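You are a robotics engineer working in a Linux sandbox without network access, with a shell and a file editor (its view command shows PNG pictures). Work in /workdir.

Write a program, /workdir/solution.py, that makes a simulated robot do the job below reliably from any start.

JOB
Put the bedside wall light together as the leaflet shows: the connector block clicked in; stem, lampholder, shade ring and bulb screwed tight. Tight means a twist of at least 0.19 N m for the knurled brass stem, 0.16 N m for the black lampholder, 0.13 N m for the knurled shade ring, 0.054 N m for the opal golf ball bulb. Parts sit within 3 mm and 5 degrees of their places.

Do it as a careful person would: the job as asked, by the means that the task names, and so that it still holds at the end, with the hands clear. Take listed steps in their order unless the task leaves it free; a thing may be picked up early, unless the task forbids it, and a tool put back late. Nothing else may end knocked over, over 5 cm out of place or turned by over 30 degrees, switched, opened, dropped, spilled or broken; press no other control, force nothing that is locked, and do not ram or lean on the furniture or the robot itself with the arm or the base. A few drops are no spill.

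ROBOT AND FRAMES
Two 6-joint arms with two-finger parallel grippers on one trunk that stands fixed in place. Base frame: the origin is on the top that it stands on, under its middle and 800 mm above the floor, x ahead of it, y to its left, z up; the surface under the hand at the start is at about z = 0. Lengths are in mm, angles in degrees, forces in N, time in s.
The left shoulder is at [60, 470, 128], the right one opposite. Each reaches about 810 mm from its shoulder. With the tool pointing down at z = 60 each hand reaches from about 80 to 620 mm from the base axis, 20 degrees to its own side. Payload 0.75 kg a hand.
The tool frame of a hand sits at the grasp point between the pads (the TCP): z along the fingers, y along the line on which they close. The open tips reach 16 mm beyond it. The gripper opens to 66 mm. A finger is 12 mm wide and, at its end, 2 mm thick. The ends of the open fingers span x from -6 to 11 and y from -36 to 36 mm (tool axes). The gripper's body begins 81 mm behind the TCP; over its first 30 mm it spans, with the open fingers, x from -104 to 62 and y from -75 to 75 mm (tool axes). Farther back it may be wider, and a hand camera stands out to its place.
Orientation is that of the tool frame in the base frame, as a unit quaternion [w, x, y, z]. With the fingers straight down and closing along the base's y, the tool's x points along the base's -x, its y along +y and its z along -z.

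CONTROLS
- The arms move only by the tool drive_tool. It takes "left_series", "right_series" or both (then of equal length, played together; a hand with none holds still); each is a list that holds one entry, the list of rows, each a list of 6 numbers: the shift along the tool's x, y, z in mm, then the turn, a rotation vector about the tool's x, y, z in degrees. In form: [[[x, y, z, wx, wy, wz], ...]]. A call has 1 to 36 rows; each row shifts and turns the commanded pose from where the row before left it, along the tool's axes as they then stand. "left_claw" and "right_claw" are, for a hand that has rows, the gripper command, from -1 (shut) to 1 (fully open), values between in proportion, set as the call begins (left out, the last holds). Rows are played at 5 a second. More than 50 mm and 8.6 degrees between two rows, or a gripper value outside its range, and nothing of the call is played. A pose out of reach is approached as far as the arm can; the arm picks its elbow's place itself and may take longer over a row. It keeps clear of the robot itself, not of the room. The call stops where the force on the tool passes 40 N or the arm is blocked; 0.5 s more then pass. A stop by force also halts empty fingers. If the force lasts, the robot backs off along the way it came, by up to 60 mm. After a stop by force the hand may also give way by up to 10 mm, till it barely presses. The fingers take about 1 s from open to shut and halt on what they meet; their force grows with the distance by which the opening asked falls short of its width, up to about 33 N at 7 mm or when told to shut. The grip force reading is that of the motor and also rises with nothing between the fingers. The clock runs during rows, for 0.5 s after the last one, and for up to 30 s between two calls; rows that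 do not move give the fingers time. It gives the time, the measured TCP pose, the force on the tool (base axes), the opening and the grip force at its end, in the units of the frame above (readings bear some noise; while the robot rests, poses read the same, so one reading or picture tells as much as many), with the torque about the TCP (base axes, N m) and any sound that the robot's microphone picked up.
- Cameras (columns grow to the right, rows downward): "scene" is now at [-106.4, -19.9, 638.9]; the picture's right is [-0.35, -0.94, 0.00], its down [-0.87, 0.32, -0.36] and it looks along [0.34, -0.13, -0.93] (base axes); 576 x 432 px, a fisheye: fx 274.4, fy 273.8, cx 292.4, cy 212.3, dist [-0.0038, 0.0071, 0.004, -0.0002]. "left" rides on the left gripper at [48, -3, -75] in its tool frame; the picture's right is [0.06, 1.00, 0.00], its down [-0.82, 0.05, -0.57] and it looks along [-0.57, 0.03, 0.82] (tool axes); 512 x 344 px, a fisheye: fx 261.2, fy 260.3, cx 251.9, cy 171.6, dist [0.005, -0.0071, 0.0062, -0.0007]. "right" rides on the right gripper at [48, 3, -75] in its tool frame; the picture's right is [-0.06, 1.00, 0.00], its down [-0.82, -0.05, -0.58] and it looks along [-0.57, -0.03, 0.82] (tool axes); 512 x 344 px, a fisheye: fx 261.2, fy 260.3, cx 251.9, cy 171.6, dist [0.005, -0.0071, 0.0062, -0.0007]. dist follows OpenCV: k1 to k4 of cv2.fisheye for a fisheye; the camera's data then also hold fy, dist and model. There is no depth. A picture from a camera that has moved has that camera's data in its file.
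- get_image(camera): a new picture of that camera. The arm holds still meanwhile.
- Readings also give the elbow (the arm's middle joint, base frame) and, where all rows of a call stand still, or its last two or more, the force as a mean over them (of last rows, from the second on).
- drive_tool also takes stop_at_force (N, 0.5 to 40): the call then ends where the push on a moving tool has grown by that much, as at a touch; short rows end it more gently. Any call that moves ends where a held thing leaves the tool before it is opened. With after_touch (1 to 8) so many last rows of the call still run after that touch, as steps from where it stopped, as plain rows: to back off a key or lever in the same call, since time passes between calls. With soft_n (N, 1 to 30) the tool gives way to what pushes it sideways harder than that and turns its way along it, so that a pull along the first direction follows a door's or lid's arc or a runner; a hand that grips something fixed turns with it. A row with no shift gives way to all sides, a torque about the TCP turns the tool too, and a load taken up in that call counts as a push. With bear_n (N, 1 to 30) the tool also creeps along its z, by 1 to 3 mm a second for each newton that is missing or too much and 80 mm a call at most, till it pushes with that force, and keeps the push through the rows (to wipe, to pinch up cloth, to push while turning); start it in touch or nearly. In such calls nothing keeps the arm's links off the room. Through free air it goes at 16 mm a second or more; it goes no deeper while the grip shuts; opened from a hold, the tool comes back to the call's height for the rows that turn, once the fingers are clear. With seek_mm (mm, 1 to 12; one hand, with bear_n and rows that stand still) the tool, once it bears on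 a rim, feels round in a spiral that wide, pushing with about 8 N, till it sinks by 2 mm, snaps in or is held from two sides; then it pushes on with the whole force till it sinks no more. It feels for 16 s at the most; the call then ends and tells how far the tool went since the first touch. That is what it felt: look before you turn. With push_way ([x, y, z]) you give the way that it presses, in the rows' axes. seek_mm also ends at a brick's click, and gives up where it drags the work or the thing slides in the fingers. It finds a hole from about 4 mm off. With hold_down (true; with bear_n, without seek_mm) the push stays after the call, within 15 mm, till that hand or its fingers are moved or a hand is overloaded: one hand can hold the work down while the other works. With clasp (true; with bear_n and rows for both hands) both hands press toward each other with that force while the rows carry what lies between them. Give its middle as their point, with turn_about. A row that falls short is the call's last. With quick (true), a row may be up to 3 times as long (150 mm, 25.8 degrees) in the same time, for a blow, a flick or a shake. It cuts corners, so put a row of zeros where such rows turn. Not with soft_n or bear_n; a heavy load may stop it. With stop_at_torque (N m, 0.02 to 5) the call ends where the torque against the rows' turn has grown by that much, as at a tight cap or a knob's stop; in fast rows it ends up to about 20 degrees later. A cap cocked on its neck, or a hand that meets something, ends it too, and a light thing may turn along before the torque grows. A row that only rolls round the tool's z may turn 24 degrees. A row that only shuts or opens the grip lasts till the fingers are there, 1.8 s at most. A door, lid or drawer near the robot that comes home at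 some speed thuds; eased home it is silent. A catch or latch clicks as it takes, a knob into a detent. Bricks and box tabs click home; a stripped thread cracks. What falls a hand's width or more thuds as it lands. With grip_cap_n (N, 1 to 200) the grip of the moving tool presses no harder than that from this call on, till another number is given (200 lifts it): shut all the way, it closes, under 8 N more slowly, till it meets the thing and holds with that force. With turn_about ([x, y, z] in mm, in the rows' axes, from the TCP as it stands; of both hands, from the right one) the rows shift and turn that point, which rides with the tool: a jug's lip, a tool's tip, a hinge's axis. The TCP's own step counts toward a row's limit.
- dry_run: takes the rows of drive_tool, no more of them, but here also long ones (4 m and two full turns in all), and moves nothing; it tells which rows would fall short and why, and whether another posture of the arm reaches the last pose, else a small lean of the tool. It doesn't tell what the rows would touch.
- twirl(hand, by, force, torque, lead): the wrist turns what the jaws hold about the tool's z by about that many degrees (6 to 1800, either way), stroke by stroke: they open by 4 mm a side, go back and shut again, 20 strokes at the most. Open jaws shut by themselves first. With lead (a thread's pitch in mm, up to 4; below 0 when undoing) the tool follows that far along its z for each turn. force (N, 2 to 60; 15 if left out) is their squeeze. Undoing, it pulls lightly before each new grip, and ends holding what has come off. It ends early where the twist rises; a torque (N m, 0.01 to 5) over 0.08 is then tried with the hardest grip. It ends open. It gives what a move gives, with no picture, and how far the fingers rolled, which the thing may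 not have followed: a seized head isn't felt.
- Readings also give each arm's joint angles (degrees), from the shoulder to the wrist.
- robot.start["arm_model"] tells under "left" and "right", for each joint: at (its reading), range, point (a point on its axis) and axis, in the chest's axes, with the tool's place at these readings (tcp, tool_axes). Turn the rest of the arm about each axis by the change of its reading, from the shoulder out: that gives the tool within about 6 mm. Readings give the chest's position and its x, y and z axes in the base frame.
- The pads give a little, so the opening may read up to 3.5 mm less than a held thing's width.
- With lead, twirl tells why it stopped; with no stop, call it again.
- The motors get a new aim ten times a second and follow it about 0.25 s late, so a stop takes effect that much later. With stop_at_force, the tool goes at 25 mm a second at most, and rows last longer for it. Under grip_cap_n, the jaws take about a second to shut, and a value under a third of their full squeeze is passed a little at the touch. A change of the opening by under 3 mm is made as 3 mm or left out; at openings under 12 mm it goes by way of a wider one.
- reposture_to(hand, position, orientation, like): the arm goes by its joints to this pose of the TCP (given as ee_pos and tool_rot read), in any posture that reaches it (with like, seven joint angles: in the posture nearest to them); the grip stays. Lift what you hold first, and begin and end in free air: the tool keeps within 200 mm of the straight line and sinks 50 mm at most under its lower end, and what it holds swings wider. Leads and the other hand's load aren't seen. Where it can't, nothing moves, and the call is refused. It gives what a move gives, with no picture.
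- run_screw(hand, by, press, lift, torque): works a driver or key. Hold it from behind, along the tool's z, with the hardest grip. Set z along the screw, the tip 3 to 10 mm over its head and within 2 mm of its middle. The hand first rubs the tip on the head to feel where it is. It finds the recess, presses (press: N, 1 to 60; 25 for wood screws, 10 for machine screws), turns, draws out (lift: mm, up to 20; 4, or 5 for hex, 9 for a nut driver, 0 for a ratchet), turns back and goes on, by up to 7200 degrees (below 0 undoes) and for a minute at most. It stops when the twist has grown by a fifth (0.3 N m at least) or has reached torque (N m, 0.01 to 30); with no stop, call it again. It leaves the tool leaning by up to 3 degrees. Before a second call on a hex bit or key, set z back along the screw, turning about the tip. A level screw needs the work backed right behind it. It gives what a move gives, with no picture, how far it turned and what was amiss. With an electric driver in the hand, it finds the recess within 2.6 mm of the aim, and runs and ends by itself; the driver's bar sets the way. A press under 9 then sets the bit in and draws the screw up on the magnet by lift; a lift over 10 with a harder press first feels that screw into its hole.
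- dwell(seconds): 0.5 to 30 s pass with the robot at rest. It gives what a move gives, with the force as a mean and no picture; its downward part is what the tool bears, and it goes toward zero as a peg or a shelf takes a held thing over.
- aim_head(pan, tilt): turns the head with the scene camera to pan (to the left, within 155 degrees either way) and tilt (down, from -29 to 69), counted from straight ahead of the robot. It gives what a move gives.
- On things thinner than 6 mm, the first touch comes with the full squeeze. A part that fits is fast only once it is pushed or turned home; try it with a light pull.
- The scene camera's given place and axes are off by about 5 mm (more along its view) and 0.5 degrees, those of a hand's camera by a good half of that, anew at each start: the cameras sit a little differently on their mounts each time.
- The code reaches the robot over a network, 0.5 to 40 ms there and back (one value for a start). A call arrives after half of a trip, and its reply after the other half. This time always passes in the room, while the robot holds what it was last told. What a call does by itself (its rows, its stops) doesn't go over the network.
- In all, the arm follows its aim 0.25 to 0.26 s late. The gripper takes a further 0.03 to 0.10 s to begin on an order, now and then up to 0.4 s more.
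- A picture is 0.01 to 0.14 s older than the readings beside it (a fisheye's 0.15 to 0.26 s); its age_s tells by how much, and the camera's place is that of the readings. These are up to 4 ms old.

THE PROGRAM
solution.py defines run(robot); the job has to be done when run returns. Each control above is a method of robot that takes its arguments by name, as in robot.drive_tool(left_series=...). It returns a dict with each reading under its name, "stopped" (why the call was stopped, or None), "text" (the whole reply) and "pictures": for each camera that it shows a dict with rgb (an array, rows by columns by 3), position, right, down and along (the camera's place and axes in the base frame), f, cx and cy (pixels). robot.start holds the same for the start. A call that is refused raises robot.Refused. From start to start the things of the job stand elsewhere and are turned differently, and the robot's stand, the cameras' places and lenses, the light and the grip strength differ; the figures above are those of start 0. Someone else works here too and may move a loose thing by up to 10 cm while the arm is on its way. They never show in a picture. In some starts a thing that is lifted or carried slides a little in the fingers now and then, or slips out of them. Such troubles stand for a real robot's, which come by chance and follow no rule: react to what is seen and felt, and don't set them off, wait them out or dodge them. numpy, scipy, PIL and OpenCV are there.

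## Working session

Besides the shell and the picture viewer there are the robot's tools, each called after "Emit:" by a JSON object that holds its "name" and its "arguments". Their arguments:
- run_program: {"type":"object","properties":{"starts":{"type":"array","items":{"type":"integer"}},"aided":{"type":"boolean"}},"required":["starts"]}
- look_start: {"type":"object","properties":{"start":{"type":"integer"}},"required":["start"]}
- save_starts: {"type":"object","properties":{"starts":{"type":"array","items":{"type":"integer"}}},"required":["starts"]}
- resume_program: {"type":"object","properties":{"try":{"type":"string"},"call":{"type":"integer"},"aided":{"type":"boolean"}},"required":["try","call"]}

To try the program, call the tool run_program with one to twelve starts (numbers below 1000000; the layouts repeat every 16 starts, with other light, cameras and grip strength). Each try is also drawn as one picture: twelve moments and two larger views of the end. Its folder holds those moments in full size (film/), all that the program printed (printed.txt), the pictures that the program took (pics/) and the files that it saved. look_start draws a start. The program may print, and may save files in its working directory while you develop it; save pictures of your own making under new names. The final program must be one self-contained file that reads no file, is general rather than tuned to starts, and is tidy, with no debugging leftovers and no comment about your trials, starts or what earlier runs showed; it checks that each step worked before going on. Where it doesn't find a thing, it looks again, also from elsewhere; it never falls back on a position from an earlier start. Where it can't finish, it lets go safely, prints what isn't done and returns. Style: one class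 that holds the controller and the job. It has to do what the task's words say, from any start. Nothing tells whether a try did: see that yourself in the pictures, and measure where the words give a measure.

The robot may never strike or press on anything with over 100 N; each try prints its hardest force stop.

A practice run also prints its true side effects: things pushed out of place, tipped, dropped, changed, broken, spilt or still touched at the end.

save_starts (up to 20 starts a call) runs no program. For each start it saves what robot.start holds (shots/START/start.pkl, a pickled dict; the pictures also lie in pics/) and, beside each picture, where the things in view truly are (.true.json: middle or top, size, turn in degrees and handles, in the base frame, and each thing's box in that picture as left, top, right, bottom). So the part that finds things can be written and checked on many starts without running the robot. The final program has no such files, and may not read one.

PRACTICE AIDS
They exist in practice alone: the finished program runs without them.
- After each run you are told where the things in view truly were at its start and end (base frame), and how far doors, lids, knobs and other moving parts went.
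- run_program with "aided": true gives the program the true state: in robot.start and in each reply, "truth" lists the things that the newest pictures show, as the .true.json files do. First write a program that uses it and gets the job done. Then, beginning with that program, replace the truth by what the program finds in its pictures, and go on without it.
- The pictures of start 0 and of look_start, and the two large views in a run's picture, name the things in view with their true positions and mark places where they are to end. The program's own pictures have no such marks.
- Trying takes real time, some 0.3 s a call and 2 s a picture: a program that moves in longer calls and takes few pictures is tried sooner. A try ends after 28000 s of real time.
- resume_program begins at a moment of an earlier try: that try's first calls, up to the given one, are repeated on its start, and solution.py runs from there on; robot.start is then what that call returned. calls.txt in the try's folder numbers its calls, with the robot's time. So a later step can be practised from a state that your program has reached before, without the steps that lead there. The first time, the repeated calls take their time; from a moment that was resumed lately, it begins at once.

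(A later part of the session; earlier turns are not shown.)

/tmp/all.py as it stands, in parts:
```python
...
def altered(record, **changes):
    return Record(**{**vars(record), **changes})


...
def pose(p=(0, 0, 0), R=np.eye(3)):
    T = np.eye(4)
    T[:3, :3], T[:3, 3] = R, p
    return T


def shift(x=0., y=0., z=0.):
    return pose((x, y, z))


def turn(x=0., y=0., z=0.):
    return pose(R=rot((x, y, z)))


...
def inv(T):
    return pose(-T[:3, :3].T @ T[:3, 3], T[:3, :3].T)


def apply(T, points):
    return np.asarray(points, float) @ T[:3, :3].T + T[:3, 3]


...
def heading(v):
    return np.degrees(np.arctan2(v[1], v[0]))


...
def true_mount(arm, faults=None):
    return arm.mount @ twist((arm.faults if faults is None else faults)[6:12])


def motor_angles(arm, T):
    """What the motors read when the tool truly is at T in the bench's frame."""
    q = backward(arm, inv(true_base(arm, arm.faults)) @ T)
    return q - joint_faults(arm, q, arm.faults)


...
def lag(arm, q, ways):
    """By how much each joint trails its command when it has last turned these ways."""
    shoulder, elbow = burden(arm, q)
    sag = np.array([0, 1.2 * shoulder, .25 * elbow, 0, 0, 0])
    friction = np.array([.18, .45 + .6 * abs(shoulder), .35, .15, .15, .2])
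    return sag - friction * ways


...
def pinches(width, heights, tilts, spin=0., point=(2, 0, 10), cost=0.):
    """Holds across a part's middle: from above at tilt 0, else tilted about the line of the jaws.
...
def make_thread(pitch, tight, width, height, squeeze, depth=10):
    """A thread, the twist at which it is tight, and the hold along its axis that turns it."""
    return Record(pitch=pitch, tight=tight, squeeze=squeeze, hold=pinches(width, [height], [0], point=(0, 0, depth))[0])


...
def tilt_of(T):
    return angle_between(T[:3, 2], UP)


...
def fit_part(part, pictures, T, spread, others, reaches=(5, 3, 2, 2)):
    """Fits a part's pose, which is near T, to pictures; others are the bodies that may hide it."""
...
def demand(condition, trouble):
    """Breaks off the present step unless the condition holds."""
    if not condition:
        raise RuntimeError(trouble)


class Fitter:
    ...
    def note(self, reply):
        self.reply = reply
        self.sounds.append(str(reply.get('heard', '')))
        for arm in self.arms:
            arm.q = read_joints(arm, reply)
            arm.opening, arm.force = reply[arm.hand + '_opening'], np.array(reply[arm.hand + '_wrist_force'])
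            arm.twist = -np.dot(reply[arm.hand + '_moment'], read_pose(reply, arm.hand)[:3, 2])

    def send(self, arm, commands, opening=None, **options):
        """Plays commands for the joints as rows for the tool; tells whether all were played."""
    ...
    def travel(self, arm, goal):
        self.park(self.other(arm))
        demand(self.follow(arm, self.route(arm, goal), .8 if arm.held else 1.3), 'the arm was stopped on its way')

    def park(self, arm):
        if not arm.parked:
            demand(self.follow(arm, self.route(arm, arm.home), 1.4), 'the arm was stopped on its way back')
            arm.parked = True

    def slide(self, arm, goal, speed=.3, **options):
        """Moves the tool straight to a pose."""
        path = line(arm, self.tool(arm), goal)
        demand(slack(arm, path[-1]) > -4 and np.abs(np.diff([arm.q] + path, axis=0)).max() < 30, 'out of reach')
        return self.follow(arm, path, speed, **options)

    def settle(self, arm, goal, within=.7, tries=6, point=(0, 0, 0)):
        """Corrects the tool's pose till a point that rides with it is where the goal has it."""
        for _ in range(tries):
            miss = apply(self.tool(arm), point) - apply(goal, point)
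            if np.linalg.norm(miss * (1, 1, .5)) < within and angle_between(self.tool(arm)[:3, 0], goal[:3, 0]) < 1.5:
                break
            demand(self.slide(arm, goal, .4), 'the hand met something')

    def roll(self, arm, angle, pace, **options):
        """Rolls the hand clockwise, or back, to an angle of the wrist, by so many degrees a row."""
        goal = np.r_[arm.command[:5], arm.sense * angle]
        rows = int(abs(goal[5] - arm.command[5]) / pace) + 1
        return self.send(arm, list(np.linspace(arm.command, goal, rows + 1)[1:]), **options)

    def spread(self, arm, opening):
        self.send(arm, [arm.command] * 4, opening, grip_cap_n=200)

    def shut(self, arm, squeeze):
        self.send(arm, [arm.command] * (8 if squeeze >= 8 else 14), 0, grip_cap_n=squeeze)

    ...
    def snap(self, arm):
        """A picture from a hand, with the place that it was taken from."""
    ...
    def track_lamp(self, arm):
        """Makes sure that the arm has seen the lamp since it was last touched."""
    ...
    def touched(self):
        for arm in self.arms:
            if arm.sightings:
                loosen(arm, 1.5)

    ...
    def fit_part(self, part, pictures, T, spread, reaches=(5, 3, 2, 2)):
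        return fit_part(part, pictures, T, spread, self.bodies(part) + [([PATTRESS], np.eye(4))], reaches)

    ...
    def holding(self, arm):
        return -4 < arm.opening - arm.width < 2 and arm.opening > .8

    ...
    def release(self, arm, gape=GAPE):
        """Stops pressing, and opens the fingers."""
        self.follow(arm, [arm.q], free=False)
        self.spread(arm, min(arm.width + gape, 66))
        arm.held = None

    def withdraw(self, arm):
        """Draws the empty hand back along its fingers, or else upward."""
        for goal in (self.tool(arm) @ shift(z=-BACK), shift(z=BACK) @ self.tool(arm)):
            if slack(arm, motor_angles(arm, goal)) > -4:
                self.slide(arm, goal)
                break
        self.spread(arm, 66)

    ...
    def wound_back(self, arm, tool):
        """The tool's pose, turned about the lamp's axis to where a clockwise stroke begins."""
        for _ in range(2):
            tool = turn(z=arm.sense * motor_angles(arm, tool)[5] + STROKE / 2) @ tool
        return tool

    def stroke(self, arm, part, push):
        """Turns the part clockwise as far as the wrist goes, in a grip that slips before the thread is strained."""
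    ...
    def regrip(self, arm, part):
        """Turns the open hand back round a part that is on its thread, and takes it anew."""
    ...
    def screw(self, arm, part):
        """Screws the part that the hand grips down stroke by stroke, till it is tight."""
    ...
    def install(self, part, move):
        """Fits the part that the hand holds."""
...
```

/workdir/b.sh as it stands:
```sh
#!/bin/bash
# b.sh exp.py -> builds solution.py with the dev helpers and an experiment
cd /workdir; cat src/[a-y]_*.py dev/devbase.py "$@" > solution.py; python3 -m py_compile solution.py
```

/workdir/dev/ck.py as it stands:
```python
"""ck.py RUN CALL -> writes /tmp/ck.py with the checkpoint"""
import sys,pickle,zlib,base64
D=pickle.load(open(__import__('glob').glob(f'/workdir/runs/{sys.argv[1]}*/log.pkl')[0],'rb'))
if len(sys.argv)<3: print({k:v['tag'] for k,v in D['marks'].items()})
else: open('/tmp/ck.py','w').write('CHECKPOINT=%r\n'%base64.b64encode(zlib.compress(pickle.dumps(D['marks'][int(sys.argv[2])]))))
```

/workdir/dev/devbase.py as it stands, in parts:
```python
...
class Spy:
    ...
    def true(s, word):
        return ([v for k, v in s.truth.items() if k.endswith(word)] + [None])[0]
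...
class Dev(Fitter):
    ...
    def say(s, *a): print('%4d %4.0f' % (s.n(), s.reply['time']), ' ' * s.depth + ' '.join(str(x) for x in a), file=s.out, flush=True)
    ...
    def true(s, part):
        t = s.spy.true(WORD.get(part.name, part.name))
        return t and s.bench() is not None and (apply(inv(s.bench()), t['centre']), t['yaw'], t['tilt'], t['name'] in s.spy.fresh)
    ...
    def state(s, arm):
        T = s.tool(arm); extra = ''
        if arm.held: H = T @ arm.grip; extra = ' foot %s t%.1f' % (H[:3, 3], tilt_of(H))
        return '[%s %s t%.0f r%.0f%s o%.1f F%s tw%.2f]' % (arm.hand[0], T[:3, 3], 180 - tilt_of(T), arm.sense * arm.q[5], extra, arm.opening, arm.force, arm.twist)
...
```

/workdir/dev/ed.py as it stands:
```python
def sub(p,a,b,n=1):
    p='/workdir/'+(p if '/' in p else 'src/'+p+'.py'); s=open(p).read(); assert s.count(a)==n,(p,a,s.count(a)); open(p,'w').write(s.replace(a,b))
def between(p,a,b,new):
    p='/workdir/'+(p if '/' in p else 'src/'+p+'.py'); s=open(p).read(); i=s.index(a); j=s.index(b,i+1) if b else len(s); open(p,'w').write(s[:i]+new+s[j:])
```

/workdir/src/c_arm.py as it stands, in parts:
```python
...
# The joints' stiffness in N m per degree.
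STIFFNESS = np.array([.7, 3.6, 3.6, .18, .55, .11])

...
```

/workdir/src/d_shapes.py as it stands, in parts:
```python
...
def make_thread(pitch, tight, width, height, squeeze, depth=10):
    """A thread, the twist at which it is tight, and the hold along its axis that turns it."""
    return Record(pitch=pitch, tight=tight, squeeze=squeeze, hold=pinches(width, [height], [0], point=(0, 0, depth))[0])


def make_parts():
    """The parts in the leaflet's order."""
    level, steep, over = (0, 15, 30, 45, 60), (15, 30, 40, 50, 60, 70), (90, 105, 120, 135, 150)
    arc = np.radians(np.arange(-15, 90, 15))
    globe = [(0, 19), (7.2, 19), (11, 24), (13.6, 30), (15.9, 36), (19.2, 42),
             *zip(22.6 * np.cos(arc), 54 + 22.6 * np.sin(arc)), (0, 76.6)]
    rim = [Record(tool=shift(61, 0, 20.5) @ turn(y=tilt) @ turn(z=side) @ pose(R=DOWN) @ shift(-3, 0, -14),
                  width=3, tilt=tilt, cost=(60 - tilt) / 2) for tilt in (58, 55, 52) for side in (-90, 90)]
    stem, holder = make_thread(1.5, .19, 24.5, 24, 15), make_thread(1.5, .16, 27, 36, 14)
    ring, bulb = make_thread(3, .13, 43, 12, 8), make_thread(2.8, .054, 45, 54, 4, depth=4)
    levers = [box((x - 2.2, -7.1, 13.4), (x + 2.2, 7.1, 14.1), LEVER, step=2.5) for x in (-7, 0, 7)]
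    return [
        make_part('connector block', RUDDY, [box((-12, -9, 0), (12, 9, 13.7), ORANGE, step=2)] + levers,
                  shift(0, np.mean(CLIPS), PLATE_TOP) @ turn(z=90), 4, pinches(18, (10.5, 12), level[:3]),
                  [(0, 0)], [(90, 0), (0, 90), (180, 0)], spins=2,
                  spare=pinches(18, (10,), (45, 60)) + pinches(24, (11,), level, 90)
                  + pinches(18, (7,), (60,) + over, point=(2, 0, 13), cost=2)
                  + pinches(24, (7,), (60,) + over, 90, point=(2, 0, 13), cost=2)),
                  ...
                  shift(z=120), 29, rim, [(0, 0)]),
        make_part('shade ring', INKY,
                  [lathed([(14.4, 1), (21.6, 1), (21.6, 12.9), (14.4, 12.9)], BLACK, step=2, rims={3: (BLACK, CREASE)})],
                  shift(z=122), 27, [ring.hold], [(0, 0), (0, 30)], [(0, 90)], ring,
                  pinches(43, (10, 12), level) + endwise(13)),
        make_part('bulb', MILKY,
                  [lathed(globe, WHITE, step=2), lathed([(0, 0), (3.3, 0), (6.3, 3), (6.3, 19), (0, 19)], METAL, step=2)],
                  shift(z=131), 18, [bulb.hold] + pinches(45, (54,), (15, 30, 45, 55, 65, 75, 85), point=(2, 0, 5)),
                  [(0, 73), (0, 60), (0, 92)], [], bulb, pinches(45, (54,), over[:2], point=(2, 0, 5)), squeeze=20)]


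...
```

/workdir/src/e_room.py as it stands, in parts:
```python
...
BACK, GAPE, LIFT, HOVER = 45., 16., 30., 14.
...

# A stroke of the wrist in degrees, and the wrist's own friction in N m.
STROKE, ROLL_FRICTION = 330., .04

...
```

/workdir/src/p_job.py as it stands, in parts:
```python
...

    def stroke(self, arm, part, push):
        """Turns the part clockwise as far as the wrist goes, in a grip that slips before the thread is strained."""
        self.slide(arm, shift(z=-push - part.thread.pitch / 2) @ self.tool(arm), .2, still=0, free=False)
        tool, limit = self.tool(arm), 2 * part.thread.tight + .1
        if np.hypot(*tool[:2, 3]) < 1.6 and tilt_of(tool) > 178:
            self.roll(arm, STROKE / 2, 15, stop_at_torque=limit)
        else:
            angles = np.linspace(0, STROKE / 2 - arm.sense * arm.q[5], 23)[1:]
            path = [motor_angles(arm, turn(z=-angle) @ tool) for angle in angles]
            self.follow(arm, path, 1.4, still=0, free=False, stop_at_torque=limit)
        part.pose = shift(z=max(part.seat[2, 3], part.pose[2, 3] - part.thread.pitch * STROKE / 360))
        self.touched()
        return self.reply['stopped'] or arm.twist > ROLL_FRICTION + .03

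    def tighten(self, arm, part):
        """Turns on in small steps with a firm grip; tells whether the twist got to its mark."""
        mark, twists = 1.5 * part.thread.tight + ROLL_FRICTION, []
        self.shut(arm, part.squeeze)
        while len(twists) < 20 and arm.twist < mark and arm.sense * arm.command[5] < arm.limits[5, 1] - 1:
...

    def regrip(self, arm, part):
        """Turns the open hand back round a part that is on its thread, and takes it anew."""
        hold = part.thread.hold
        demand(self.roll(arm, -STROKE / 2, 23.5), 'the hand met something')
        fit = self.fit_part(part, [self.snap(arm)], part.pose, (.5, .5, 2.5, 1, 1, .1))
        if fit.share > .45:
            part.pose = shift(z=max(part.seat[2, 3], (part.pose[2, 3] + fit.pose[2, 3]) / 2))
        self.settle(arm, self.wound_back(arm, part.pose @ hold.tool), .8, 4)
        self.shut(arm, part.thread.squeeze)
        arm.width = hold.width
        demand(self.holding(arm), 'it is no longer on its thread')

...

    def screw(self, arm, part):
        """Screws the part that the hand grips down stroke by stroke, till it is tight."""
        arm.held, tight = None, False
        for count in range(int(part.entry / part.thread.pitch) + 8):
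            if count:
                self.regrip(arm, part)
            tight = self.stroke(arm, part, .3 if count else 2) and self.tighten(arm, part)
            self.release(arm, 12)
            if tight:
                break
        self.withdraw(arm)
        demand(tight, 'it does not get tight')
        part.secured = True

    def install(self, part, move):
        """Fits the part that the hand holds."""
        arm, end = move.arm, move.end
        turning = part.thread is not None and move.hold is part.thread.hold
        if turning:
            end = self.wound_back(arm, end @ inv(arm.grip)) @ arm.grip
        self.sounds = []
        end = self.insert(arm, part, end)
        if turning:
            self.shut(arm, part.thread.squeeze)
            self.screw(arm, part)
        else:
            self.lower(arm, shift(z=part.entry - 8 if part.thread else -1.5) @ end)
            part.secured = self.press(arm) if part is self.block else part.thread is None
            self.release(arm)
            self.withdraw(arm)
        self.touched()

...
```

```bash
cd /workdir; sed -n 1,9p src/e_room.py; python3 dev/ck.py 017_start3 125; cat > dev/x20.py <<'E'
def main(d):
    arm, part = d.arms[0], d.parts[2]
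    arm.parked = False; d.arms[1].parked = True
    arm.command = arm.q - lag(arm, arm.q, 0); arm.width = 24.5; part.pose = part.seat.copy()
    def mean():
        d.send(arm, [arm.command] * 4)
        return arm.twist
    d.say(d.reply['text'])
    d.release(arm, 12); d.withdraw(arm); d.touched(); d.track_lamp(arm)
    first = True
    for dx, depth, mode in ((0, 10, 'stop'), (3, 10, 'stop'), (0, 10, 'step'), (3, 10, 'step'), (5.5, 10, 'step'), (-2, 10, 'step'), (2, 0, 'step'), (2, 18, 'step'), (0, 0, 'step')):
        tool = part.seat @ turn(z=100) @ pinches(24.5, [24], [0], point=(dx, 0, depth))[0].tool
        if first:
            tool = d.wound_back(arm, tool); tool = turn(z=-150) @ tool; yaw0 = heading(tool[:3, 0])
            d.travel(arm, motor_angles(arm, shift(z=BACK) @ tool)); d.spread(arm, 38); first = False
        tool = turn(z=yaw0 - heading(tool[:3, 0])) @ tool
        d.settle(arm, tool, .6, 6)
        d.shut(arm, 200)
        pic = d.snap(arm); pic = altered(pic, pose=true_mount(arm))
        f = fit_part(part, [pic], inv(d.tool(arm)) @ part.seat, (2, 2, 2, 1, 1, 1), (), (4, 3, 2, 2))
        d.say('CASE', dx, depth, mode, 'axis in tool', apply(f.pose, (0, 0, 24)), '%.2f' % f.share, 'zero %.2f' % mean(), d.state(arm))
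        r0 = arm.sense * arm.q[5]
        if mode == 'stop':
            for lim in (.08, .2):
                d.roll(arm, arm.sense * arm.command[5] + 14, .8, stop_at_torque=lim)
                d.say('  lim', lim, 'rolled %.1f' % (arm.sense * arm.q[5] - r0), 'tw %.2f' % arm.twist, 'mean %.2f' % mean(), d.reply['text'].split('\n')[0])
        else:
            out = []
            for i in range(9):
                goal = np.r_[arm.command[:5], arm.command[5] + arm.sense * 1.5]
                d.send(arm, [(arm.command + goal) / 2] + [goal] * 4)
                out.append('%.1f/%.1f:%.2f' % (arm.sense * arm.q[5] - r0, arm.sense * (arm.command[5] - arm.q[5]), arm.twist))
            d.say('  ', *out, d.state(arm))
        d.release(arm, 14)
    d.withdraw(arm); d.park(arm)
E
./b.sh /tmp/ck.py dev/x20.py
```

```text
# -------------------------------------------------------------------- room

# Sections of a finger: z, its span in x, and its span in y beyond half the opening.
FINGER = np.array([[17, -1.5, 9, 0, 2], [-20, -16, 17, 3, 16], [-50, -27, 27, 5, 26], [-62, -29, 29, 6, 26],
                   [-72, -25, 25, 6, 26], [-80, -17, 17, 6, 26], [-95, -17, 17, 6, 26]])
```

Emit:
{"name": "resume_program", "arguments": {"try": "017_start3", "call": 188, "aided": true}}

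```text
start 3: the program ran to its end; ended at 612 s after 160 calls; force stops 0; side effects: none; picture: runs/018_start3/film.png
truly, at the start (base frame, mm): brass wall light cover middle [257.0, 160.0, 25.0], turned 98.0 degrees; brass lampholder cup middle [335.0, 150.0, 20.0], turned -90.0 degrees; enamel dish shade middle [305.0, -205.0, 25.0], turned -90.0 degrees; lever connector block middle [172.0, 269.0, 19.0], turned -147.0 degrees; knurled brass stem middle [189.0, 205.0, 25.0], turned 11.0 degrees; black lampholder middle [357.0, 209.0, 31.0], turned -57.0 degrees; knurled shade ring middle [180.0, -170.0, 19.0], turned -90.0 degrees; opal golf ball bulb middle [395.0, -330.0, 35.0], turned 123.0 degrees; arbor press ram middle [475.0, -330.0, 190.0], slid to -0.0 (shut 0.0, open 40.0); oak wall light pattress middle [260.0, -10.0, 40.0], turned -90.0 degrees; wall kit board middle [260.0, -10.0, 14.0], turned -90.0 degrees; drill driver chuck middle [337.0, 410.0, 208.0], turned to -0.0 degrees (shut 0.0, open 360.0); bedside wall light leaflet middle [536.0, -14.0, 133.0], turned -92.0 degrees; laser level switch middle [540.0, 300.0, 88.0], turned to -8.0 degrees (shut -8.0, open 8.0); drill driver trigger middle [432.0, 410.0, 160.0], slid to -0.0 (shut 0.0, open 8.0); arbor press lever middle [525.0, -378.0, 308.0], turned to -0.0 degrees (shut 0.0, open 100.0)
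truly, at the end (base frame, mm): brass wall light cover middle [259.0, -11.0, 43.0], turned 89.0 degrees; brass lampholder cup middle [335.0, 150.0, 20.0], turned -90.0 degrees; enamel dish shade middle [305.0, -205.0, 25.0], turned -90.0 degrees; knurled brass stem middle [260.0, -10.0, 83.0], turned 103.0 degrees; black lampholder middle [361.0, 211.0, 31.0], turned -14.0 degrees; knurled shade ring middle [180.0, -170.0, 19.0], turned -90.0 degrees; opal golf ball bulb middle [395.0, -330.0, 35.0], turned 123.0 degrees; drill driver chuck middle [337.0, 410.0, 208.0], turned to -0.0 degrees (shut 0.0, open 360.0); glue gun switch middle [250.0, -620.0, 149.0], turned to -8.0 degrees (shut -8.0, open 8.0); oak wall light pattress middle [260.0, -10.0, 40.0], turned -91.0 degrees; wall kit board middle [260.0, -10.0, 14.0], turned -90.0 degrees; glue gun middle [236.0, -596.0, 73.0], turned -150.0 degrees
truly, parts that move: arbor press ram slides from 0 (shut) to 40 (open) mm: -0 at the start, -0 to -0 on the way, -0 at the end; drill driver chuck turns from 0 (shut) to 360 (open) degrees: -0 at the start, -0 to -0 on the way, -0 at the end; laser level switch turns from -8 (shut) to 8 (open) degrees: -8 at the start, -8 to -8 on the way, -8 at the end; drill driver trigger slides from 0 (shut) to 8 (open) mm: -0 at the start, -0 to -0 on the way, -0 at the end; arbor press lever turns from 0 (shut) to 100 (open) degrees: -0 at the start, -0 to -0 on the way, -0 at the end; drill driver direction switch slides from 0 (shut) to 8 (open) mm: 0 at the start, 0 to 0 on the way, 0 at the end; glue gun switch turns from -8 (shut) to 8 (open) degrees: -8 at the start, -8 to -8 on the way, -8 at the end; drill driver battery release button slides from 0 (shut) to 4 (open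) mm: -0 at the start, -0 to -0 on the way, -0 at the end
```

```bash
cd /workdir; grep -A2 CASE runs/018_start3/log.txt | grep -v "^--\|release\|snap" | sed -E 's/ +/ /g' | cut -c1-260; grep -n "lim 0.2" runs/018_start3/log.txt | cut -c1-300
```

```text
 138 406 CASE 0 10 stop axis in tool [-1.2 0.7 12.1] 0.69 zero 0.05 [l [-0.1 -0.2 89.8] t0 r-15 o23.8 F[-2.0 4.7 0.4] tw0.05]
 139 406 !! stopped in row 4 (left hand): the torque grew by the amount asked; the commanded pose is now the measured one | None
 139 407 roll to -0.8 at -14.1 tw -0.06
 153 424 CASE 3 10 stop axis in tool [ 2.3 0.7 12.7] 0.64 zero 0.03 [l [ 2.3 -2.3 90.2] t0 r-15 o23.8 F[ 1.6 -6.3 0.4] tw0.03]
 154 424 !! stopped in row 4 (left hand): the torque grew by the amount asked; the commanded pose is now the measured one | None
 154 425 roll to -1.3 at -14.9 tw -0.05
 168 442 CASE 0 10 step axis in tool [-1.6 0.6 10.9] 0.64 zero 0.05 [l [-0.0 0.6 89.1] t0 r-15 o23.8 F[ 0.6 -1.5 -0.4] tw0.05]
 177 456 0.5/1.2:0.28 2.2/1.0:0.22 3.3/1.4:0.26 4.9/1.2:0.20 6.6/1.1:0.16 8.5/0.7:0.17 9.9/0.8:0.21 11.1/1.0:0.20 12.5/1.2:0.29 [l [ 0.3 0.7 89.7] t0 r-2 o23.4 F[ 1.3 -4.7 0.3] tw0.29]
 183 464 CASE 3 10 step axis in tool [ 2.4 0.6 12.4] 0.68 zero -0.03 [l [ 2.4 -2.5 90.2] t0 r-15 o23.8 F[-3.7 9.7 0.9] tw-0.03]
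 192 478 0.2/1.3:0.19 1.7/1.3:0.24 3.2/1.3:0.21 4.6/1.4:0.23 6.2/1.3:0.22 7.7/1.3:0.22 9.3/1.2:0.21 10.7/1.3:0.23 12.2/1.4:0.22 [l [ 2.2 -3.3 90.2] t0 r-3 o23.4 F[-2.3 2.8 2.8] tw0.22]
 201 489 CASE 5.5 10 step axis in tool [ 4.8 0.9 12.6] 0.67 zero -0.00 [l [ 3.5 -4.6 91.0] t0 r-15 o23.8 F[ 3.7 -8.3 0.3] tw-0.00]
 210 503 0.5/1.0:0.24 1.8/1.1:0.26 3.0/1.4:0.29 4.9/1.1:0.25 6.3/1.1:0.21 8.6/0.3:0.08 9.2/1.3:0.15 11.1/0.8:0.17 12.4/1.0:0.23 [l [ 2.9 -4.6 92.8] t0 r-3 o23.4 F[-1.7 4.3 -8.4] tw0.23]
 221 516 CASE -2 10 step axis in tool [-2.2 0.5 9.0] 0.71 zero 0.04 [l [-1.8 1.5 89.6] t0 r-15 o23.8 F[ 1.5 -3.2 0.2] tw0.04]
 230 530 0.6/0.9:0.24 2.5/0.5:0.13 4.0/0.5:0.17 5.3/0.7:0.21 6.4/1.1:0.24 8.2/0.8:0.24 9.7/0.8:0.25 10.7/1.3:0.30 12.4/1.1:0.28 [l [-2.0 3.8 90.1] t0 r-2 o23.1 F[-1.1 2.8 0.5] tw0.28]
 237 539 CASE 2 0 step axis in tool [ 1.6 0.3 -1.0] 0.65 zero -0.04 [l [ 0.8 -0.9 79.9] t0 r-15 o24.1 F[-0.7 3.2 3.8] tw-0.04]
 246 553 0.7/1.0:0.18 2.1/1.1:0.19 3.7/1.0:0.18 5.4/0.8:0.12 7.2/0.4:0.11 8.7/0.5:0.13 10.1/0.6:0.10 11.1/1.0:0.14 12.5/1.2:0.22 [l [ 0.6 -0.7 79.4] t0 r-3 o23.8 F[-0.7 0.6 4.7] tw0.22]
 252 562 CASE 2 18 step axis in tool [ 2.4 0.5 16.5] 0.67 zero 0.01 [l [ 1.2 -1.4 97.7] t0 r-15 o23.8 F[ 3.3 -5.7 -0.3] tw0.01]
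 261 576 0.2/1.2:0.21 1.6/1.3:0.30 3.4/1.0:0.19 5.0/0.9:0.25 6.5/0.9:0.21 8.1/0.8:0.15 9.7/0.7:0.13 11.1/0.8:0.21 12.4/1.0:0.21 [l [ 1.3 -2.0 99.9] t0 r-3 o23.4 F[-0.1 -0.6 -6.5] tw0.21]
 271 588 CASE 0 0 step axis in tool [ 0.6 0.2 -1.0] 0.65 zero 0.05 [l [ 0.0 0.1 79.9] t0 r-15 o24.1 F[ 1.8 -6.0 0.1] tw0.05]
 280 602 0.8/0.7:0.19 1.9/1.1:0.19 3.5/1.0:0.14 5.1/0.9:0.15 7.1/0.4:0.01 8.3/0.7:0.09 9.8/0.7:0.13 11.4/0.6:0.14 12.4/1.1:0.22 [l [ 0.4 0.7 79.6] t0 r-2 o23.8 F[ 2.7 -4.3 -0.9] tw0.22]
35: 142  411   lim 0.2 rolled 1.1 tw -0.05 mean -0.03 time: 410.7
45: 157  429   lim 0.2 rolled 0.9 tw -0.05 mean -0.04 time: 428.8
```

```bash
cd /workdir; sed -n 28,47p runs/018_start3/log.txt | sed -E 's/ +/ /g' | cut -c1-170; python3 - <<'E'
import pickle
D=pickle.load(open('runs/018_start3/log.pkl','rb'))
c=D['calls']
for i,x in enumerate(c):
    if 'stop_at_torque' in x[1]: print(i,x[1]['stop_at_torque'],c[i-1][2]['time'],x[2]['time'],c[i-1][2]['left_joint angles'][-1],x[2]['left_joint angles'][-1],x[2]['stopped'][:20])
E
```

```text
 137 404 . snap left [-32.2 32.1 168.0] SIGHT sd [3.3 1.6] [1.4 1.2] True
 138 406 CASE 0 10 stop axis in tool [-1.2 0.7 12.1] 0.69 zero 0.05 [l [-0.1 -0.2 89.8] t0 r-15 o23.8 F[-2.0 4.7 0.4] tw0.05]
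 139 406 !! stopped in row 4 (left hand): the torque grew by the amount asked; the commanded pose is now the measured one | None
 139 407 roll to -0.8 at -14.1 tw -0.06
 140 408 lim 0.08 rolled 0.6 tw -0.06 mean -0.08 time: 408.1
 141 408 !! stopped in row 4 (left hand): the torque grew by the amount asked; the commanded pose is now the measured one | None
 141 409 roll to -0.1 at -13.6 tw -0.05
 142 411 lim 0.2 rolled 1.1 tw -0.05 mean -0.03 time: 410.7
 144 413 - release [l [ 0.4 0.2 89.8] t0 r-14 o38.8 F[ 0.1 -0.9 -0.3] tw-0.03] 
 151 422 - shut [l [ 2.4 -2.3 90.2] t0 r-15 o23.8 F[ 3.6 -7.4 -0.3] tw0.04] 
 152 422 . snap left [-31.1 29.4 167.7] SIGHT sd [3.3 1.6] [1.3 1.1] True
 153 424 CASE 3 10 stop axis in tool [ 2.3 0.7 12.7] 0.64 zero 0.03 [l [ 2.3 -2.3 90.2] t0 r-15 o23.8 F[ 1.6 -6.3 0.4] tw0.03]
 154 424 !! stopped in row 4 (left hand): the torque grew by the amount asked; the commanded pose is now the measured one | None
 154 425 roll to -1.3 at -14.9 tw -0.05
 155 426 lim 0.08 rolled 0.4 tw -0.05 mean -0.03 time: 426.2
 156 426 !! stopped in row 4 (left hand): the torque grew by the amount asked; the commanded pose is now the measured one | None
 156 428 roll to -0.9 at -14.4 tw -0.05
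 157 429 lim 0.2 rolled 0.9 tw -0.05 mean -0.04 time: 428.8
 159 431 - release [l [ 2.3 -2.2 90.2] t0 r-15 o38.8 F[-0.4 0.5 -0.9] tw-0.03] 
 166 440 - shut [l [ 0.1 0.7 88.8] t0 r-15 o23.8 F[ 0.2 -1.2 -0.1] tw0.00] 
13 0.08 405.6 406.8 14.7 14.1 stopped in row 4 (le
15 0.2 408.1 409.4 14.1 13.6 stopped in row 4 (le
28 0.08 423.8 424.9 15.3 14.9 stopped in row 4 (le
30 0.2 426.2 427.5 14.9 14.4 stopped in row 4 (le
```

```bash
cd /workdir; cat > dev/x21.py <<'E'
def main(d):
    arm, part = d.arms[0], d.parts[2]
    arm.parked = False; d.arms[1].parked = True
    arm.command = arm.q - lag(arm, arm.q, 0); arm.width = 24.5; part.pose = part.seat.copy()
    def yaw():
        d.snap(arm); return 'yaw %s pattress %s' % (d.spy.true('stem')['yaw'], d.spy.true('pattress')['yaw'])
    def steps(n, by):
        out = []; r0 = arm.sense * arm.q[5]
        for i in range(n):
            goal = np.r_[arm.command[:5], arm.command[5] + arm.sense * by]
            d.send(arm, [goal] * 3)
            out.append('%.1f/%.1f:%.2f' % (arm.sense * arm.q[5] - r0, arm.sense * (arm.command[5] - arm.q[5]), arm.twist))
        d.say('STEPS', *out, yaw())
    d.say('RES', yaw())
    d.release(arm, 12); d.roll(arm, -15, 23)
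    tool = part.seat @ pinches(24.5, [24], [0], point=(0, 0, 10))[0].tool
    tool = turn(z=heading(d.tool(arm)[:3, 0]) - heading(tool[:3, 0])) @ tool
    steps(8, 1); steps(8, -1)
    d.settle(arm, tool, .6, 6); d.shut(arm, 200); steps(16, -1); steps(30, 1); d.release(arm, 12)
    for torque in (.15, .2, .25, .3, .4):
        d.settle(arm, tool, .6, 6)
        d.note(d.robot.twirl(hand='left', by=40, force=15, torque=torque, lead=1.5))
        d.say('RES twirl', torque, [l for l in d.reply['text'].split('\n') if not l.startswith(('right', 'chest', 'head', 'left_'))], d.state(arm), yaw())
        arm.command = arm.q - lag(arm, arm.q, 0); d.spread(arm, 38)
    d.settle(arm, tool, .6, 6); d.shut(arm, 200); steps(16, -1); d.release(arm, 12)
    d.withdraw(arm); d.park(arm)
E
./b.sh /tmp/ck.py dev/x21.py
```

```text
(no output)
```

Emit:
{"name": "resume_program", "arguments": {"try": "017_start3", "call": 188, "aided": true}}

```text
start 3: the program ran to its end; ended at 606 s after 146 calls; force stops 0; side effects: none; picture: runs/019_start3/film.png
truly, at the start (base frame, mm): brass wall light cover middle [257.0, 160.0, 25.0], turned 98.0 degrees; brass lampholder cup middle [335.0, 150.0, 20.0], turned -90.0 degrees; enamel dish shade middle [305.0, -205.0, 25.0], turned -90.0 degrees; lever connector block middle [172.0, 269.0, 19.0], turned -147.0 degrees; knurled brass stem middle [189.0, 205.0, 25.0], turned 11.0 degrees; black lampholder middle [357.0, 209.0, 31.0], turned -57.0 degrees; knurled shade ring middle [180.0, -170.0, 19.0], turned -90.0 degrees; opal golf ball bulb middle [395.0, -330.0, 35.0], turned 123.0 degrees; arbor press ram middle [475.0, -330.0, 190.0], slid to -0.0 (shut 0.0, open 40.0); oak wall light pattress middle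 [260.0, -10.0, 40.0], turned -90.0 degrees; wall kit board middle [260.0, -10.0, 14.0], turned -90.0 degrees; drill driver chuck middle [337.0, 410.0, 208.0], turned to -0.0 degrees (shut 0.0, open 360.0); bedside wall light leaflet middle [536.0, -14.0, 133.0], turned -92.0 degrees; laser level switch middle [540.0, 300.0, 88.0], turned to -8.0 degrees (shut -8.0, open 8.0); drill driver trigger middle [432.0, 410.0, 160.0], slid to -0.0 (shut 0.0, open 8.0); arbor press lever middle [525.0, -378.0, 308.0], turned to -0.0 degrees (shut 0.0, open 100.0)
truly, at the end (base frame, mm): brass wall light cover middle [259.0, -11.0, 43.0], turned 91.0 degrees; brass lampholder cup middle [335.0, 150.0, 20.0], turned -90.0 degrees; enamel dish shade middle [305.0, -205.0, 25.0], turned -90.0 degrees; knurled brass stem middle [260.0, -10.0, 83.0], turned 107.0 degrees; black lampholder middle [361.0, 211.0, 31.0], turned -14.0 degrees; knurled shade ring middle [180.0, -170.0, 19.0], turned -90.0 degrees; opal golf ball bulb middle [395.0, -330.0, 35.0], turned 123.0 degrees; drill driver chuck middle [337.0, 410.0, 208.0], turned to -0.0 degrees (shut 0.0, open 360.0); glue gun switch middle [250.0, -620.0, 149.0], turned to -8.0 degrees (shut -8.0, open 8.0); oak wall light pattress middle [260.0, -10.0, 40.0], turned -89.0 degrees; wall kit board middle [260.0, -10.0, 14.0], turned -90.0 degrees; glue gun middle [236.0, -596.0, 73.0], turned -150.0 degrees
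truly, parts that move: arbor press ram slides from 0 (shut) to 40 (open) mm: -0 at the start, -0 to -0 on the way, -0 at the end; drill driver chuck turns from 0 (shut) to 360 (open) degrees: -0 at the start, -0 to -0 on the way, -0 at the end; laser level switch turns from -8 (shut) to 8 (open) degrees: -8 at the start, -8 to -8 on the way, -8 at the end; drill driver trigger slides from 0 (shut) to 8 (open) mm: -0 at the start, -0 to -0 on the way, -0 at the end; arbor press lever turns from 0 (shut) to 100 (open) degrees: -0 at the start, -0 to -0 on the way, -0 at the end; glue gun switch turns from -8 (shut) to 8 (open) degrees: -8 at the start, -8 to -8 on the way, -8 at the end; fluted dowel slides from 0 (shut) to 25 (open) mm: 0 at the start, 0 to 0 on the way, 0 at the end; glue gun trigger slides from 0 (shut) to 12 (open) mm: -0 at the start, -0 to -0 on the way, -0 at the end
```

```bash
cd /workdir; grep "RES\|STEPS\|!!" runs/019_start3/log.txt | sed -E 's/ +/ /g' | cut -c1-520
```

```text
 126 382 RES yaw 106.0 pattress -91.0
 138 396 STEPS 0.1/-1.3:0.03 0.9/-1.1:0.07 1.9/-1.1:0.02 3.0/-1.2:0.02 4.0/-1.2:-0.01 5.0/-1.2:-0.00 6.2/-1.4:0.02 6.9/-1.1:-0.02 yaw 106.0 pattress -91.0
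 147 405 STEPS -0.4/-1.7:-0.04 -1.3/-1.8:-0.03 -2.5/-1.6:-0.04 -3.4/-1.7:-0.00 -4.3/-1.8:-0.07 -5.3/-1.8:-0.00 -6.3/-1.8:-0.03 -7.4/-1.7:-0.02 yaw 106.0 pattress -91.0
 170 431 STEPS -0.1/-1.1:-0.14 -0.8/-1.4:-0.22 -2.0/-1.2:-0.17 -3.0/-1.1:-0.15 -4.2/-0.9:-0.12 -5.1/-1.0:-0.10 -6.5/-0.6:-0.09 -7.4/-0.8:-0.12 -8.3/-0.9:-0.08 -9.2/-1.0:-0.09 -10.6/-0.6:-0.07 -11.7/-0.5:-0.04 -12.5/-0.6:-0.05 -13.5/-0.7:-0.03 -14.6/-0.6:-0.04 -15.6/-0.6:-0.04 yaw 122.0 pattress -90.0
 201 464 STEPS 0.4/-0.0:0.04 1.3/0.1:0.02 2.2/0.2:0.03 3.5/-0.1:0.02 4.4/-0.0:0.02 5.2/0.2:0.03 6.3/0.1:0.08 7.1/0.3:0.06 8.4/-0.0:0.08 9.1/0.3:0.07 10.3/0.1:0.10 10.9/0.5:0.10 11.6/0.8:0.13 13.1/0.3:0.17 13.8/0.6:0.21 14.2/1.2:0.24 15.5/0.9:0.25 16.4/1.0:0.22 17.7/0.7:0.20 18.9/0.5:0.16 19.5/0.9:0.14 20.9/0.5:0.22 21.6/0.8:0.18 22.8/0.6:0.24 23.2/1.2:0.26 24.4/1.0:0.29 25.2/1.2:0.28 26.3/1.1:0.30 27.2/1.2:0.36 28.1/1.3:0.34 yaw 105.0 pattress -91.0
 208 472 !! the twist at the wrist rose to the torque asked for | None
 209 491 RES twirl 0.15 ['time: 491.0', 'fingers rolled: 39.0', 'strokes: 2', 'stopped: the twist at the wrist rose to the torque asked for'] [l [ 0.6 0.4 81.7] t1 r65 o37.4 F[ 0.9 -1.6 -0.7] tw0.03] yaw 105.0 pattress -91.0
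 216 511 RES twirl 0.2 ['time: 511.1', 'fingers rolled: 40.0', 'strokes: 1'] [l [ 0.7 -0.5 89.7] t0 r27 o38.1 F[ 1.1 -3.9 2.5] tw0.04] yaw 105.0 pattress -91.0
 223 528 RES twirl 0.25 ['time: 528.0', 'fingers rolled: 40.0', 'strokes: 1'] [l [-0.5 2.4 89.5] t1 r28 o38.8 F[-2.8 6.0 -1.6] tw-0.02] yaw 105.0 pattress -90.0
 232 547 RES twirl 0.3 ['time: 546.8', 'fingers rolled: 40.0', 'strokes: 1'] [l [-0.0 -0.2 90.2] t0 r27 o38.1 F[-1.9 4.3 0.4] tw0.05] yaw 105.0 pattress -90.0
 241 564 RES twirl 0.4 ['time: 564.4', 'fingers rolled: 40.0', 'strokes: 1'] [l [ 0.2 0.2 88.3] t0 r28 o38.1 F[ 3.9 -10.3 0.8] tw0.02] yaw 105.0 pattress -90.0
 266 596 STEPS -0.1/-1.1:-0.18 -1.1/-1.1:-0.24 -2.2/-1.0:-0.22 -3.2/-1.0:-0.22 -3.9/-1.3:-0.19 -5.5/-0.7:-0.22 -6.0/-1.2:-0.17 -7.2/-1.0:-0.17 -8.4/-0.8:-0.14 -9.4/-0.8:-0.14 -10.2/-1.0:-0.17 -11.3/-0.9:-0.18 -12.3/-0.9:-0.19 -13.5/-0.7:-0.12 -14.1/-1.1:-0.21 -14.7/-1.5:-0.26 yaw 107.0 pattress -89.0
```

```bash
cd /workdir; cat > dev/x22.py <<'E'
def main(d):
    arm, part = d.arms[0], d.parts[2]
    arm.parked = False; d.arms[1].parked = True
    arm.command = arm.q - lag(arm, arm.q, 0); arm.width = 24.5; part.pose = part.seat.copy()
    def yaw():
        d.snap(arm); return 'yaw %s pattress %s %s' % (d.spy.true('stem')['yaw'], d.spy.true('pattress')['yaw'], d.spy.true('pattress')['centre'])
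    def centre(angle):
        d.release(arm, 12); d.roll(arm, angle, 23)
        tool = part.seat @ pinches(24.5, [24], [0], point=(0, 0, 10))[0].tool
        d.settle(arm, turn(z=heading(d.tool(arm)[:3, 0]) - heading(tool[:3, 0])) @ tool, .8, 4)
    def go(tag, to, pace, lim):
        r0, t0 = arm.sense * arm.q[5], d.reply['time']
        d.roll(arm, to, pace, stop_at_torque=lim)
        d.say('RES', tag, 'pace', pace, 'lim', lim, 'rolled %.0f in %.1f' % (arm.sense * arm.q[5] - r0, d.reply['time'] - t0), str(d.reply['stopped'])[:45], d.state(arm), yaw())
    centre(-165)
    go('open', 165, 15, .02); d.roll(arm, -165, 23); go('open', 165, 23, .03)
    for pace in (15, 8):
        centre(-100); d.shut(arm, 15); go('seated', -30, pace, .08)
    for pace, lim in ((15, .08), (23, .08), (8, .08), (15, .04), (15, .03)):
        centre(100); d.shut(arm, 200); d.roll(arm, -100, 15); d.say('RES loosened', yaw())
        centre(-165); d.shut(arm, 15); go('loose', 90, pace, lim)
    d.release(arm, 12); d.withdraw(arm); d.park(arm)
E
./b.sh /tmp/ck.py dev/x22.py
```

```text
(no output)
```

Emit:
{"name": "resume_program", "arguments": {"try": "017_start3", "call": 188, "aided": true}}

```text
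start 3: the program ran to its end; ended at 569 s after 114 calls; force stops 0; side effects: none; picture: runs/020_start3/film.png
truly, at the start (base frame, mm): brass wall light cover middle [257.0, 160.0, 25.0], turned 98.0 degrees; brass lampholder cup middle [335.0, 150.0, 20.0], turned -90.0 degrees; enamel dish shade middle [305.0, -205.0, 25.0], turned -90.0 degrees; lever connector block middle [172.0, 269.0, 19.0], turned -147.0 degrees; knurled brass stem middle [189.0, 205.0, 25.0], turned 11.0 degrees; black lampholder middle [357.0, 209.0, 31.0], turned -57.0 degrees; knurled shade ring middle [180.0, -170.0, 19.0], turned -90.0 degrees; opal golf ball bulb middle [395.0, -330.0, 35.0], turned 123.0 degrees; arbor press ram middle [475.0, -330.0, 190.0], slid to -0.0 (shut 0.0, open 40.0); oak wall light pattress middle [260.0, -10.0, 40.0], turned -90.0 degrees; wall kit board middle [260.0, -10.0, 14.0], turned -90.0 degrees; drill driver chuck middle [337.0, 410.0, 208.0], turned to -0.0 degrees (shut 0.0, open 360.0); bedside wall light leaflet middle [536.0, -14.0, 133.0], turned -92.0 degrees; laser level switch middle [540.0, 300.0, 88.0], turned to -8.0 degrees (shut -8.0, open 8.0); drill driver trigger middle [432.0, 410.0, 160.0], slid to -0.0 (shut 0.0, open 8.0); arbor press lever middle [525.0, -378.0, 308.0], turned to -0.0 degrees (shut 0.0, open 100.0)
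truly, at the end (base frame, mm): brass wall light cover middle [259.0, -12.0, 43.0], turned 91.0 degrees; brass lampholder cup middle [335.0, 150.0, 20.0], turned -90.0 degrees; enamel dish shade middle [305.0, -205.0, 25.0], turned -90.0 degrees; knurled brass stem middle [260.0, -11.0, 84.0], turned 117.0 degrees; black lampholder middle [361.0, 211.0, 31.0], turned -14.0 degrees; knurled shade ring middle [180.0, -170.0, 19.0], turned -90.0 degrees; opal golf ball bulb middle [395.0, -330.0, 35.0], turned 123.0 degrees; drill driver chuck middle [337.0, 410.0, 208.0], turned to -0.0 degrees (shut 0.0, open 360.0); glue gun switch middle [250.0, -620.0, 149.0], turned to -8.0 degrees (shut -8.0, open 8.0); glue gun trigger middle [241.0, -604.0, 85.0], slid to -0.0 (shut 0.0, open 12.0); oak wall light pattress middle [260.0, -11.0, 40.0], turned -89.0 degrees; wall kit board middle [260.0, -10.0, 14.0], turned -90.0 degrees; glue gun middle [236.0, -596.0, 73.0], turned -150.0 degrees
truly, parts that move: arbor press ram slides from 0 (shut) to 40 (open) mm: -0 at the start, -0 to -0 on the way, -0 at the end; drill driver chuck turns from 0 (shut) to 360 (open) degrees: -0 at the start, -0 to -0 on the way, -0 at the end; laser level switch turns from -8 (shut) to 8 (open) degrees: -8 at the start, -8 to -8 on the way, -8 at the end; drill driver trigger slides from 0 (shut) to 8 (open) mm: -0 at the start, -0 to -0 on the way, -0 at the end; arbor press lever turns from 0 (shut) to 100 (open) degrees: -0 at the start, -0 to -0 on the way, -0 at the end; glue gun switch turns from -8 (shut) to 8 (open) degrees: -8 at the start, -8 to -8 on the way, -8 at the end; glue gun trigger slides from 0 (shut) to 12 (open) mm: -0 at the start, -0 to -0 on the way, -0 at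 the end
```

```bash
cd /workdir; grep "RES\|STEPS" runs/020_start3/log.txt | sed -E 's/ +/ /g' | cut -c1-260
```

```text
 130 394 RES open pace 15 lim 0.02 rolled 329 in 5.7 None [l [ 0.1 -0.0 90.4] t0 r166 o36.0 F[ 1.1 -2.5 0.5] tw0.04] yaw 106.0 pattress -91.0 [260.0, -11.0, 40.0]
 133 401 RES open pace 23 lim 0.03 rolled 329 in 3.5 None [l [-0.6 -0.1 91.3] t0 r166 o36.0 F[ 1.1 -2.6 0.7] tw0.01] yaw 106.0 pattress -91.0 [260.0, -11.0, 40.0]
 139 410 RES seated pace 15 lim 0.08 rolled 4 in 0.9 stopped in row 2 (left hand): the torque grew [l [-1.6 -0.8 91.3] t0 r-95 o24.1 F[ 1.3 -2.7 0.0] tw-0.19] yaw 108.0 pattress -89.0 [260.0, -10.0, 40.0]
 147 419 RES seated pace 8 lim 0.08 rolled 5 in 0.9 stopped in row 3 (left hand): the torque grew [l [-1.6 -1.3 90.2] t0 r-96 o24.1 F[ 0.6 -4.0 0.5] tw-0.18] yaw 108.0 pattress -89.0 [260.0, -10.0, 40.0]
 156 434 RES loosened yaw -55.0 pattress -89.0 [260.0, -11.0, 40.0]
 163 445 RES loose pace 15 lim 0.08 rolled 205 in 3.6 stopped in row 16 (left hand): the torque gre [l [ 0.8 -0.5 91.0] t0 r40 o24.5 F[ 1.1 -1.3 0.5] tw-0.19] yaw 107.0 pattress -89.0 [260.0, -10.0, 40.0]
 171 457 RES loosened yaw -56.0 pattress -90.0 [260.0, -11.0, 40.0]
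 181 472 RES loose pace 23 lim 0.08 rolled 210 in 4.4 stopped in row 12 (left hand): the torque gre [l [ 0.5 -0.9 92.7] t0 r46 o24.1 F[ 0.7 -2.8 0.4] tw-0.01] yaw 120.0 pattress -89.0 [260.0, -10.0, 40.0]
 191 486 RES loosened yaw -43.0 pattress -90.0 [259.0, -11.0, 40.0]
 200 506 RES loose pace 8 lim 0.08 rolled 208 in 10.6 stopped in row 27 (left hand): the torque gre [l [-0.3 0.8 87.7] t0 r43 o24.1 F[ 1.1 -5.1 2.5] tw-0.14] yaw 113.0 pattress -90.0 [259.0, -9.0, 40.0]
 207 517 RES loosened yaw -48.0 pattress -89.0 [260.0, -11.0, 40.0]
 216 530 RES loose pace 15 lim 0.04 rolled 209 in 3.7 stopped in row 16 (left hand): the torque gre [l [ 0.8 0.9 89.1] t0 r44 o24.1 F[ 0.4 -1.4 0.0] tw-0.16] yaw 108.0 pattress -89.0 [260.0, -10.0, 40.0]
 226 545 RES loosened yaw -54.0 pattress -90.0 [259.0, -11.0, 40.0]
 234 558 RES loose pace 15 lim 0.03 rolled 197 in 5.4 stopped in row 15 (left hand): the torque gre [l [ 1.1 0.1 91.8] t0 r32 o24.1 F[-0.5 1.5 0.1] tw-0.03] yaw 117.0 pattress -89.0 [260.0, -11.0, 40.0]
```

```bash
cd /workdir; cat dev/ed.py
python3 - <<'E'
exec(open('dev/ed.py').read())
between('p_job','    def stroke(self, arm, part, push):','    def regrip(self, arm, part):','''    def stroke(self, arm, part, push):
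        """Turns the part clockwise in a light grip as far as the wrist goes; tells whether it met its seat."""
        thread, start = part.thread, arm.q[5]
        self.slide(arm, shift(z=-push - thread.pitch / 2) @ self.tool(arm), .2, still=0, free=False)
        free = self.roll(arm, STROKE / 2, 15, stop_at_torque=thread.snug)
        part.pose = shift(z=max(part.seat[2, 3], part.pose[2, 3] - thread.pitch * abs(arm.q[5] - start) / 360))
        self.touched()
        demand(self.holding(arm), 'the fingers slid off it')
        return not free

    def tighten(self, arm, part, twist):
        """Turns on slowly in a firm grip; tells whether the twist rose by that much."""
        self.shut(arm, part.squeeze)
        free = self.roll(arm, arm.sense * arm.command[5] + 35, 1, stop_at_torque=twist)
        demand(self.holding(arm), 'the fingers slid off it')
        return not free and 'torque' in self.reply['stopped']

''')
between('p_job','    def screw(self, arm, part):','    def install(self','''    def screw(self, arm, part):
        """Screws the part that the hand grips down stroke by stroke, till it is tight."""
        thread, arm.held, snug = part.thread, None, False
        twists = [1.2 * thread.tight + .02, 1.1 * thread.tight + .01]
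        if np.hypot(*self.tool(arm)[:2, 3]) > 1.8 or tilt_of(self.tool(arm)) < 177.5:
            self.regrip(arm, part)
        for count in range(int(part.entry / thread.pitch) + 8):
            if self.stroke(arm, part, .3 if count else 2):
                self.regrip(arm, part)
                part.secured = self.tighten(arm, part, twists[snug])
                snug = True
            if part.secured:
                break
            self.regrip(arm, part)
        self.release(arm, 12)
        self.withdraw(arm)
        demand(part.secured, 'it does not get tight')

''')
sub('p_job','''        hold = part.thread.hold
        demand(self.roll(arm, -STROKE / 2, 23.5), 'the hand met something')''','''        hold = part.thread.hold
        self.release(arm, 12)
        demand(self.roll(arm, -STROKE / 2, 23.5), 'the hand met something')''')
sub('p_job','"""Turns the open hand back round a part that is on its thread, and takes it anew."""','"""Opens the hand, turns it back round a part that is on its thread, and takes that anew."""')
sub('d_shapes','''    """A thread, the twist at which it is tight, and the hold along its axis that turns it."""
    return Record(pitch=pitch, tight=tight, squeeze=squeeze, hold=pinches(width, [height], [0], point=(0, 0, depth))[0])''','''    """A thread, the twists at which it is snug and tight, and the light hold along its axis that turns it."""
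    return Record(pitch=pitch, snug=min(.05, .55 * tight), tight=tight, squeeze=squeeze,
                  hold=pinches(width, [height], [0], point=(0, 0, depth))[0])''')
sub('d_shapes','make_thread(1.5, .19, 24.5, 24, 15), make_thread(1.5, .16, 27, 36, 14)','make_thread(1.5, .19, 24.5, 24, 14), make_thread(1.5, .16, 27, 36, 13)')
sub('d_shapes','make_thread(3, .13, 43, 12, 8), make_thread(2.8, .054, 45, 54, 4, depth=4)','make_thread(3, .13, 43, 12, 8), make_thread(2.8, .054, 45, 54, 5, depth=4)')
sub('d_shapes','squeeze=20)','squeeze=15)')
sub('e_room','''# A stroke of the wrist in degrees, and the wrist's own friction in N m.
STROKE, ROLL_FRICTION = 330., .04''','''# A stroke of the wrist, in degrees.
STROKE = 330.''')
sub('c_arm','.18, .55, .11]','.18, .55, .2]')
E
grep -n "ROLL_FRICTION\|\.twist" src/*.py; ./b.sh
```

```text
def sub(p,a,b,n=1):
    p='/workdir/'+(p if '/' in p else 'src/'+p+'.py'); s=open(p).read(); assert s.count(a)==n,(p,a,s.count(a)); open(p,'w').write(s.replace(a,b))
def between(p,a,b,new):
    p='/workdir/'+(p if '/' in p else 'src/'+p+'.py'); s=open(p).read(); i=s.index(a); j=s.index(b,i+1) if b else len(s); open(p,'w').write(s[:i]+new+s[j:])
src/m_motion.py:28:            arm.twist = -np.dot(reply[arm.hand + '_moment'], read_pose(reply, arm.hand)[:3, 2])
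```

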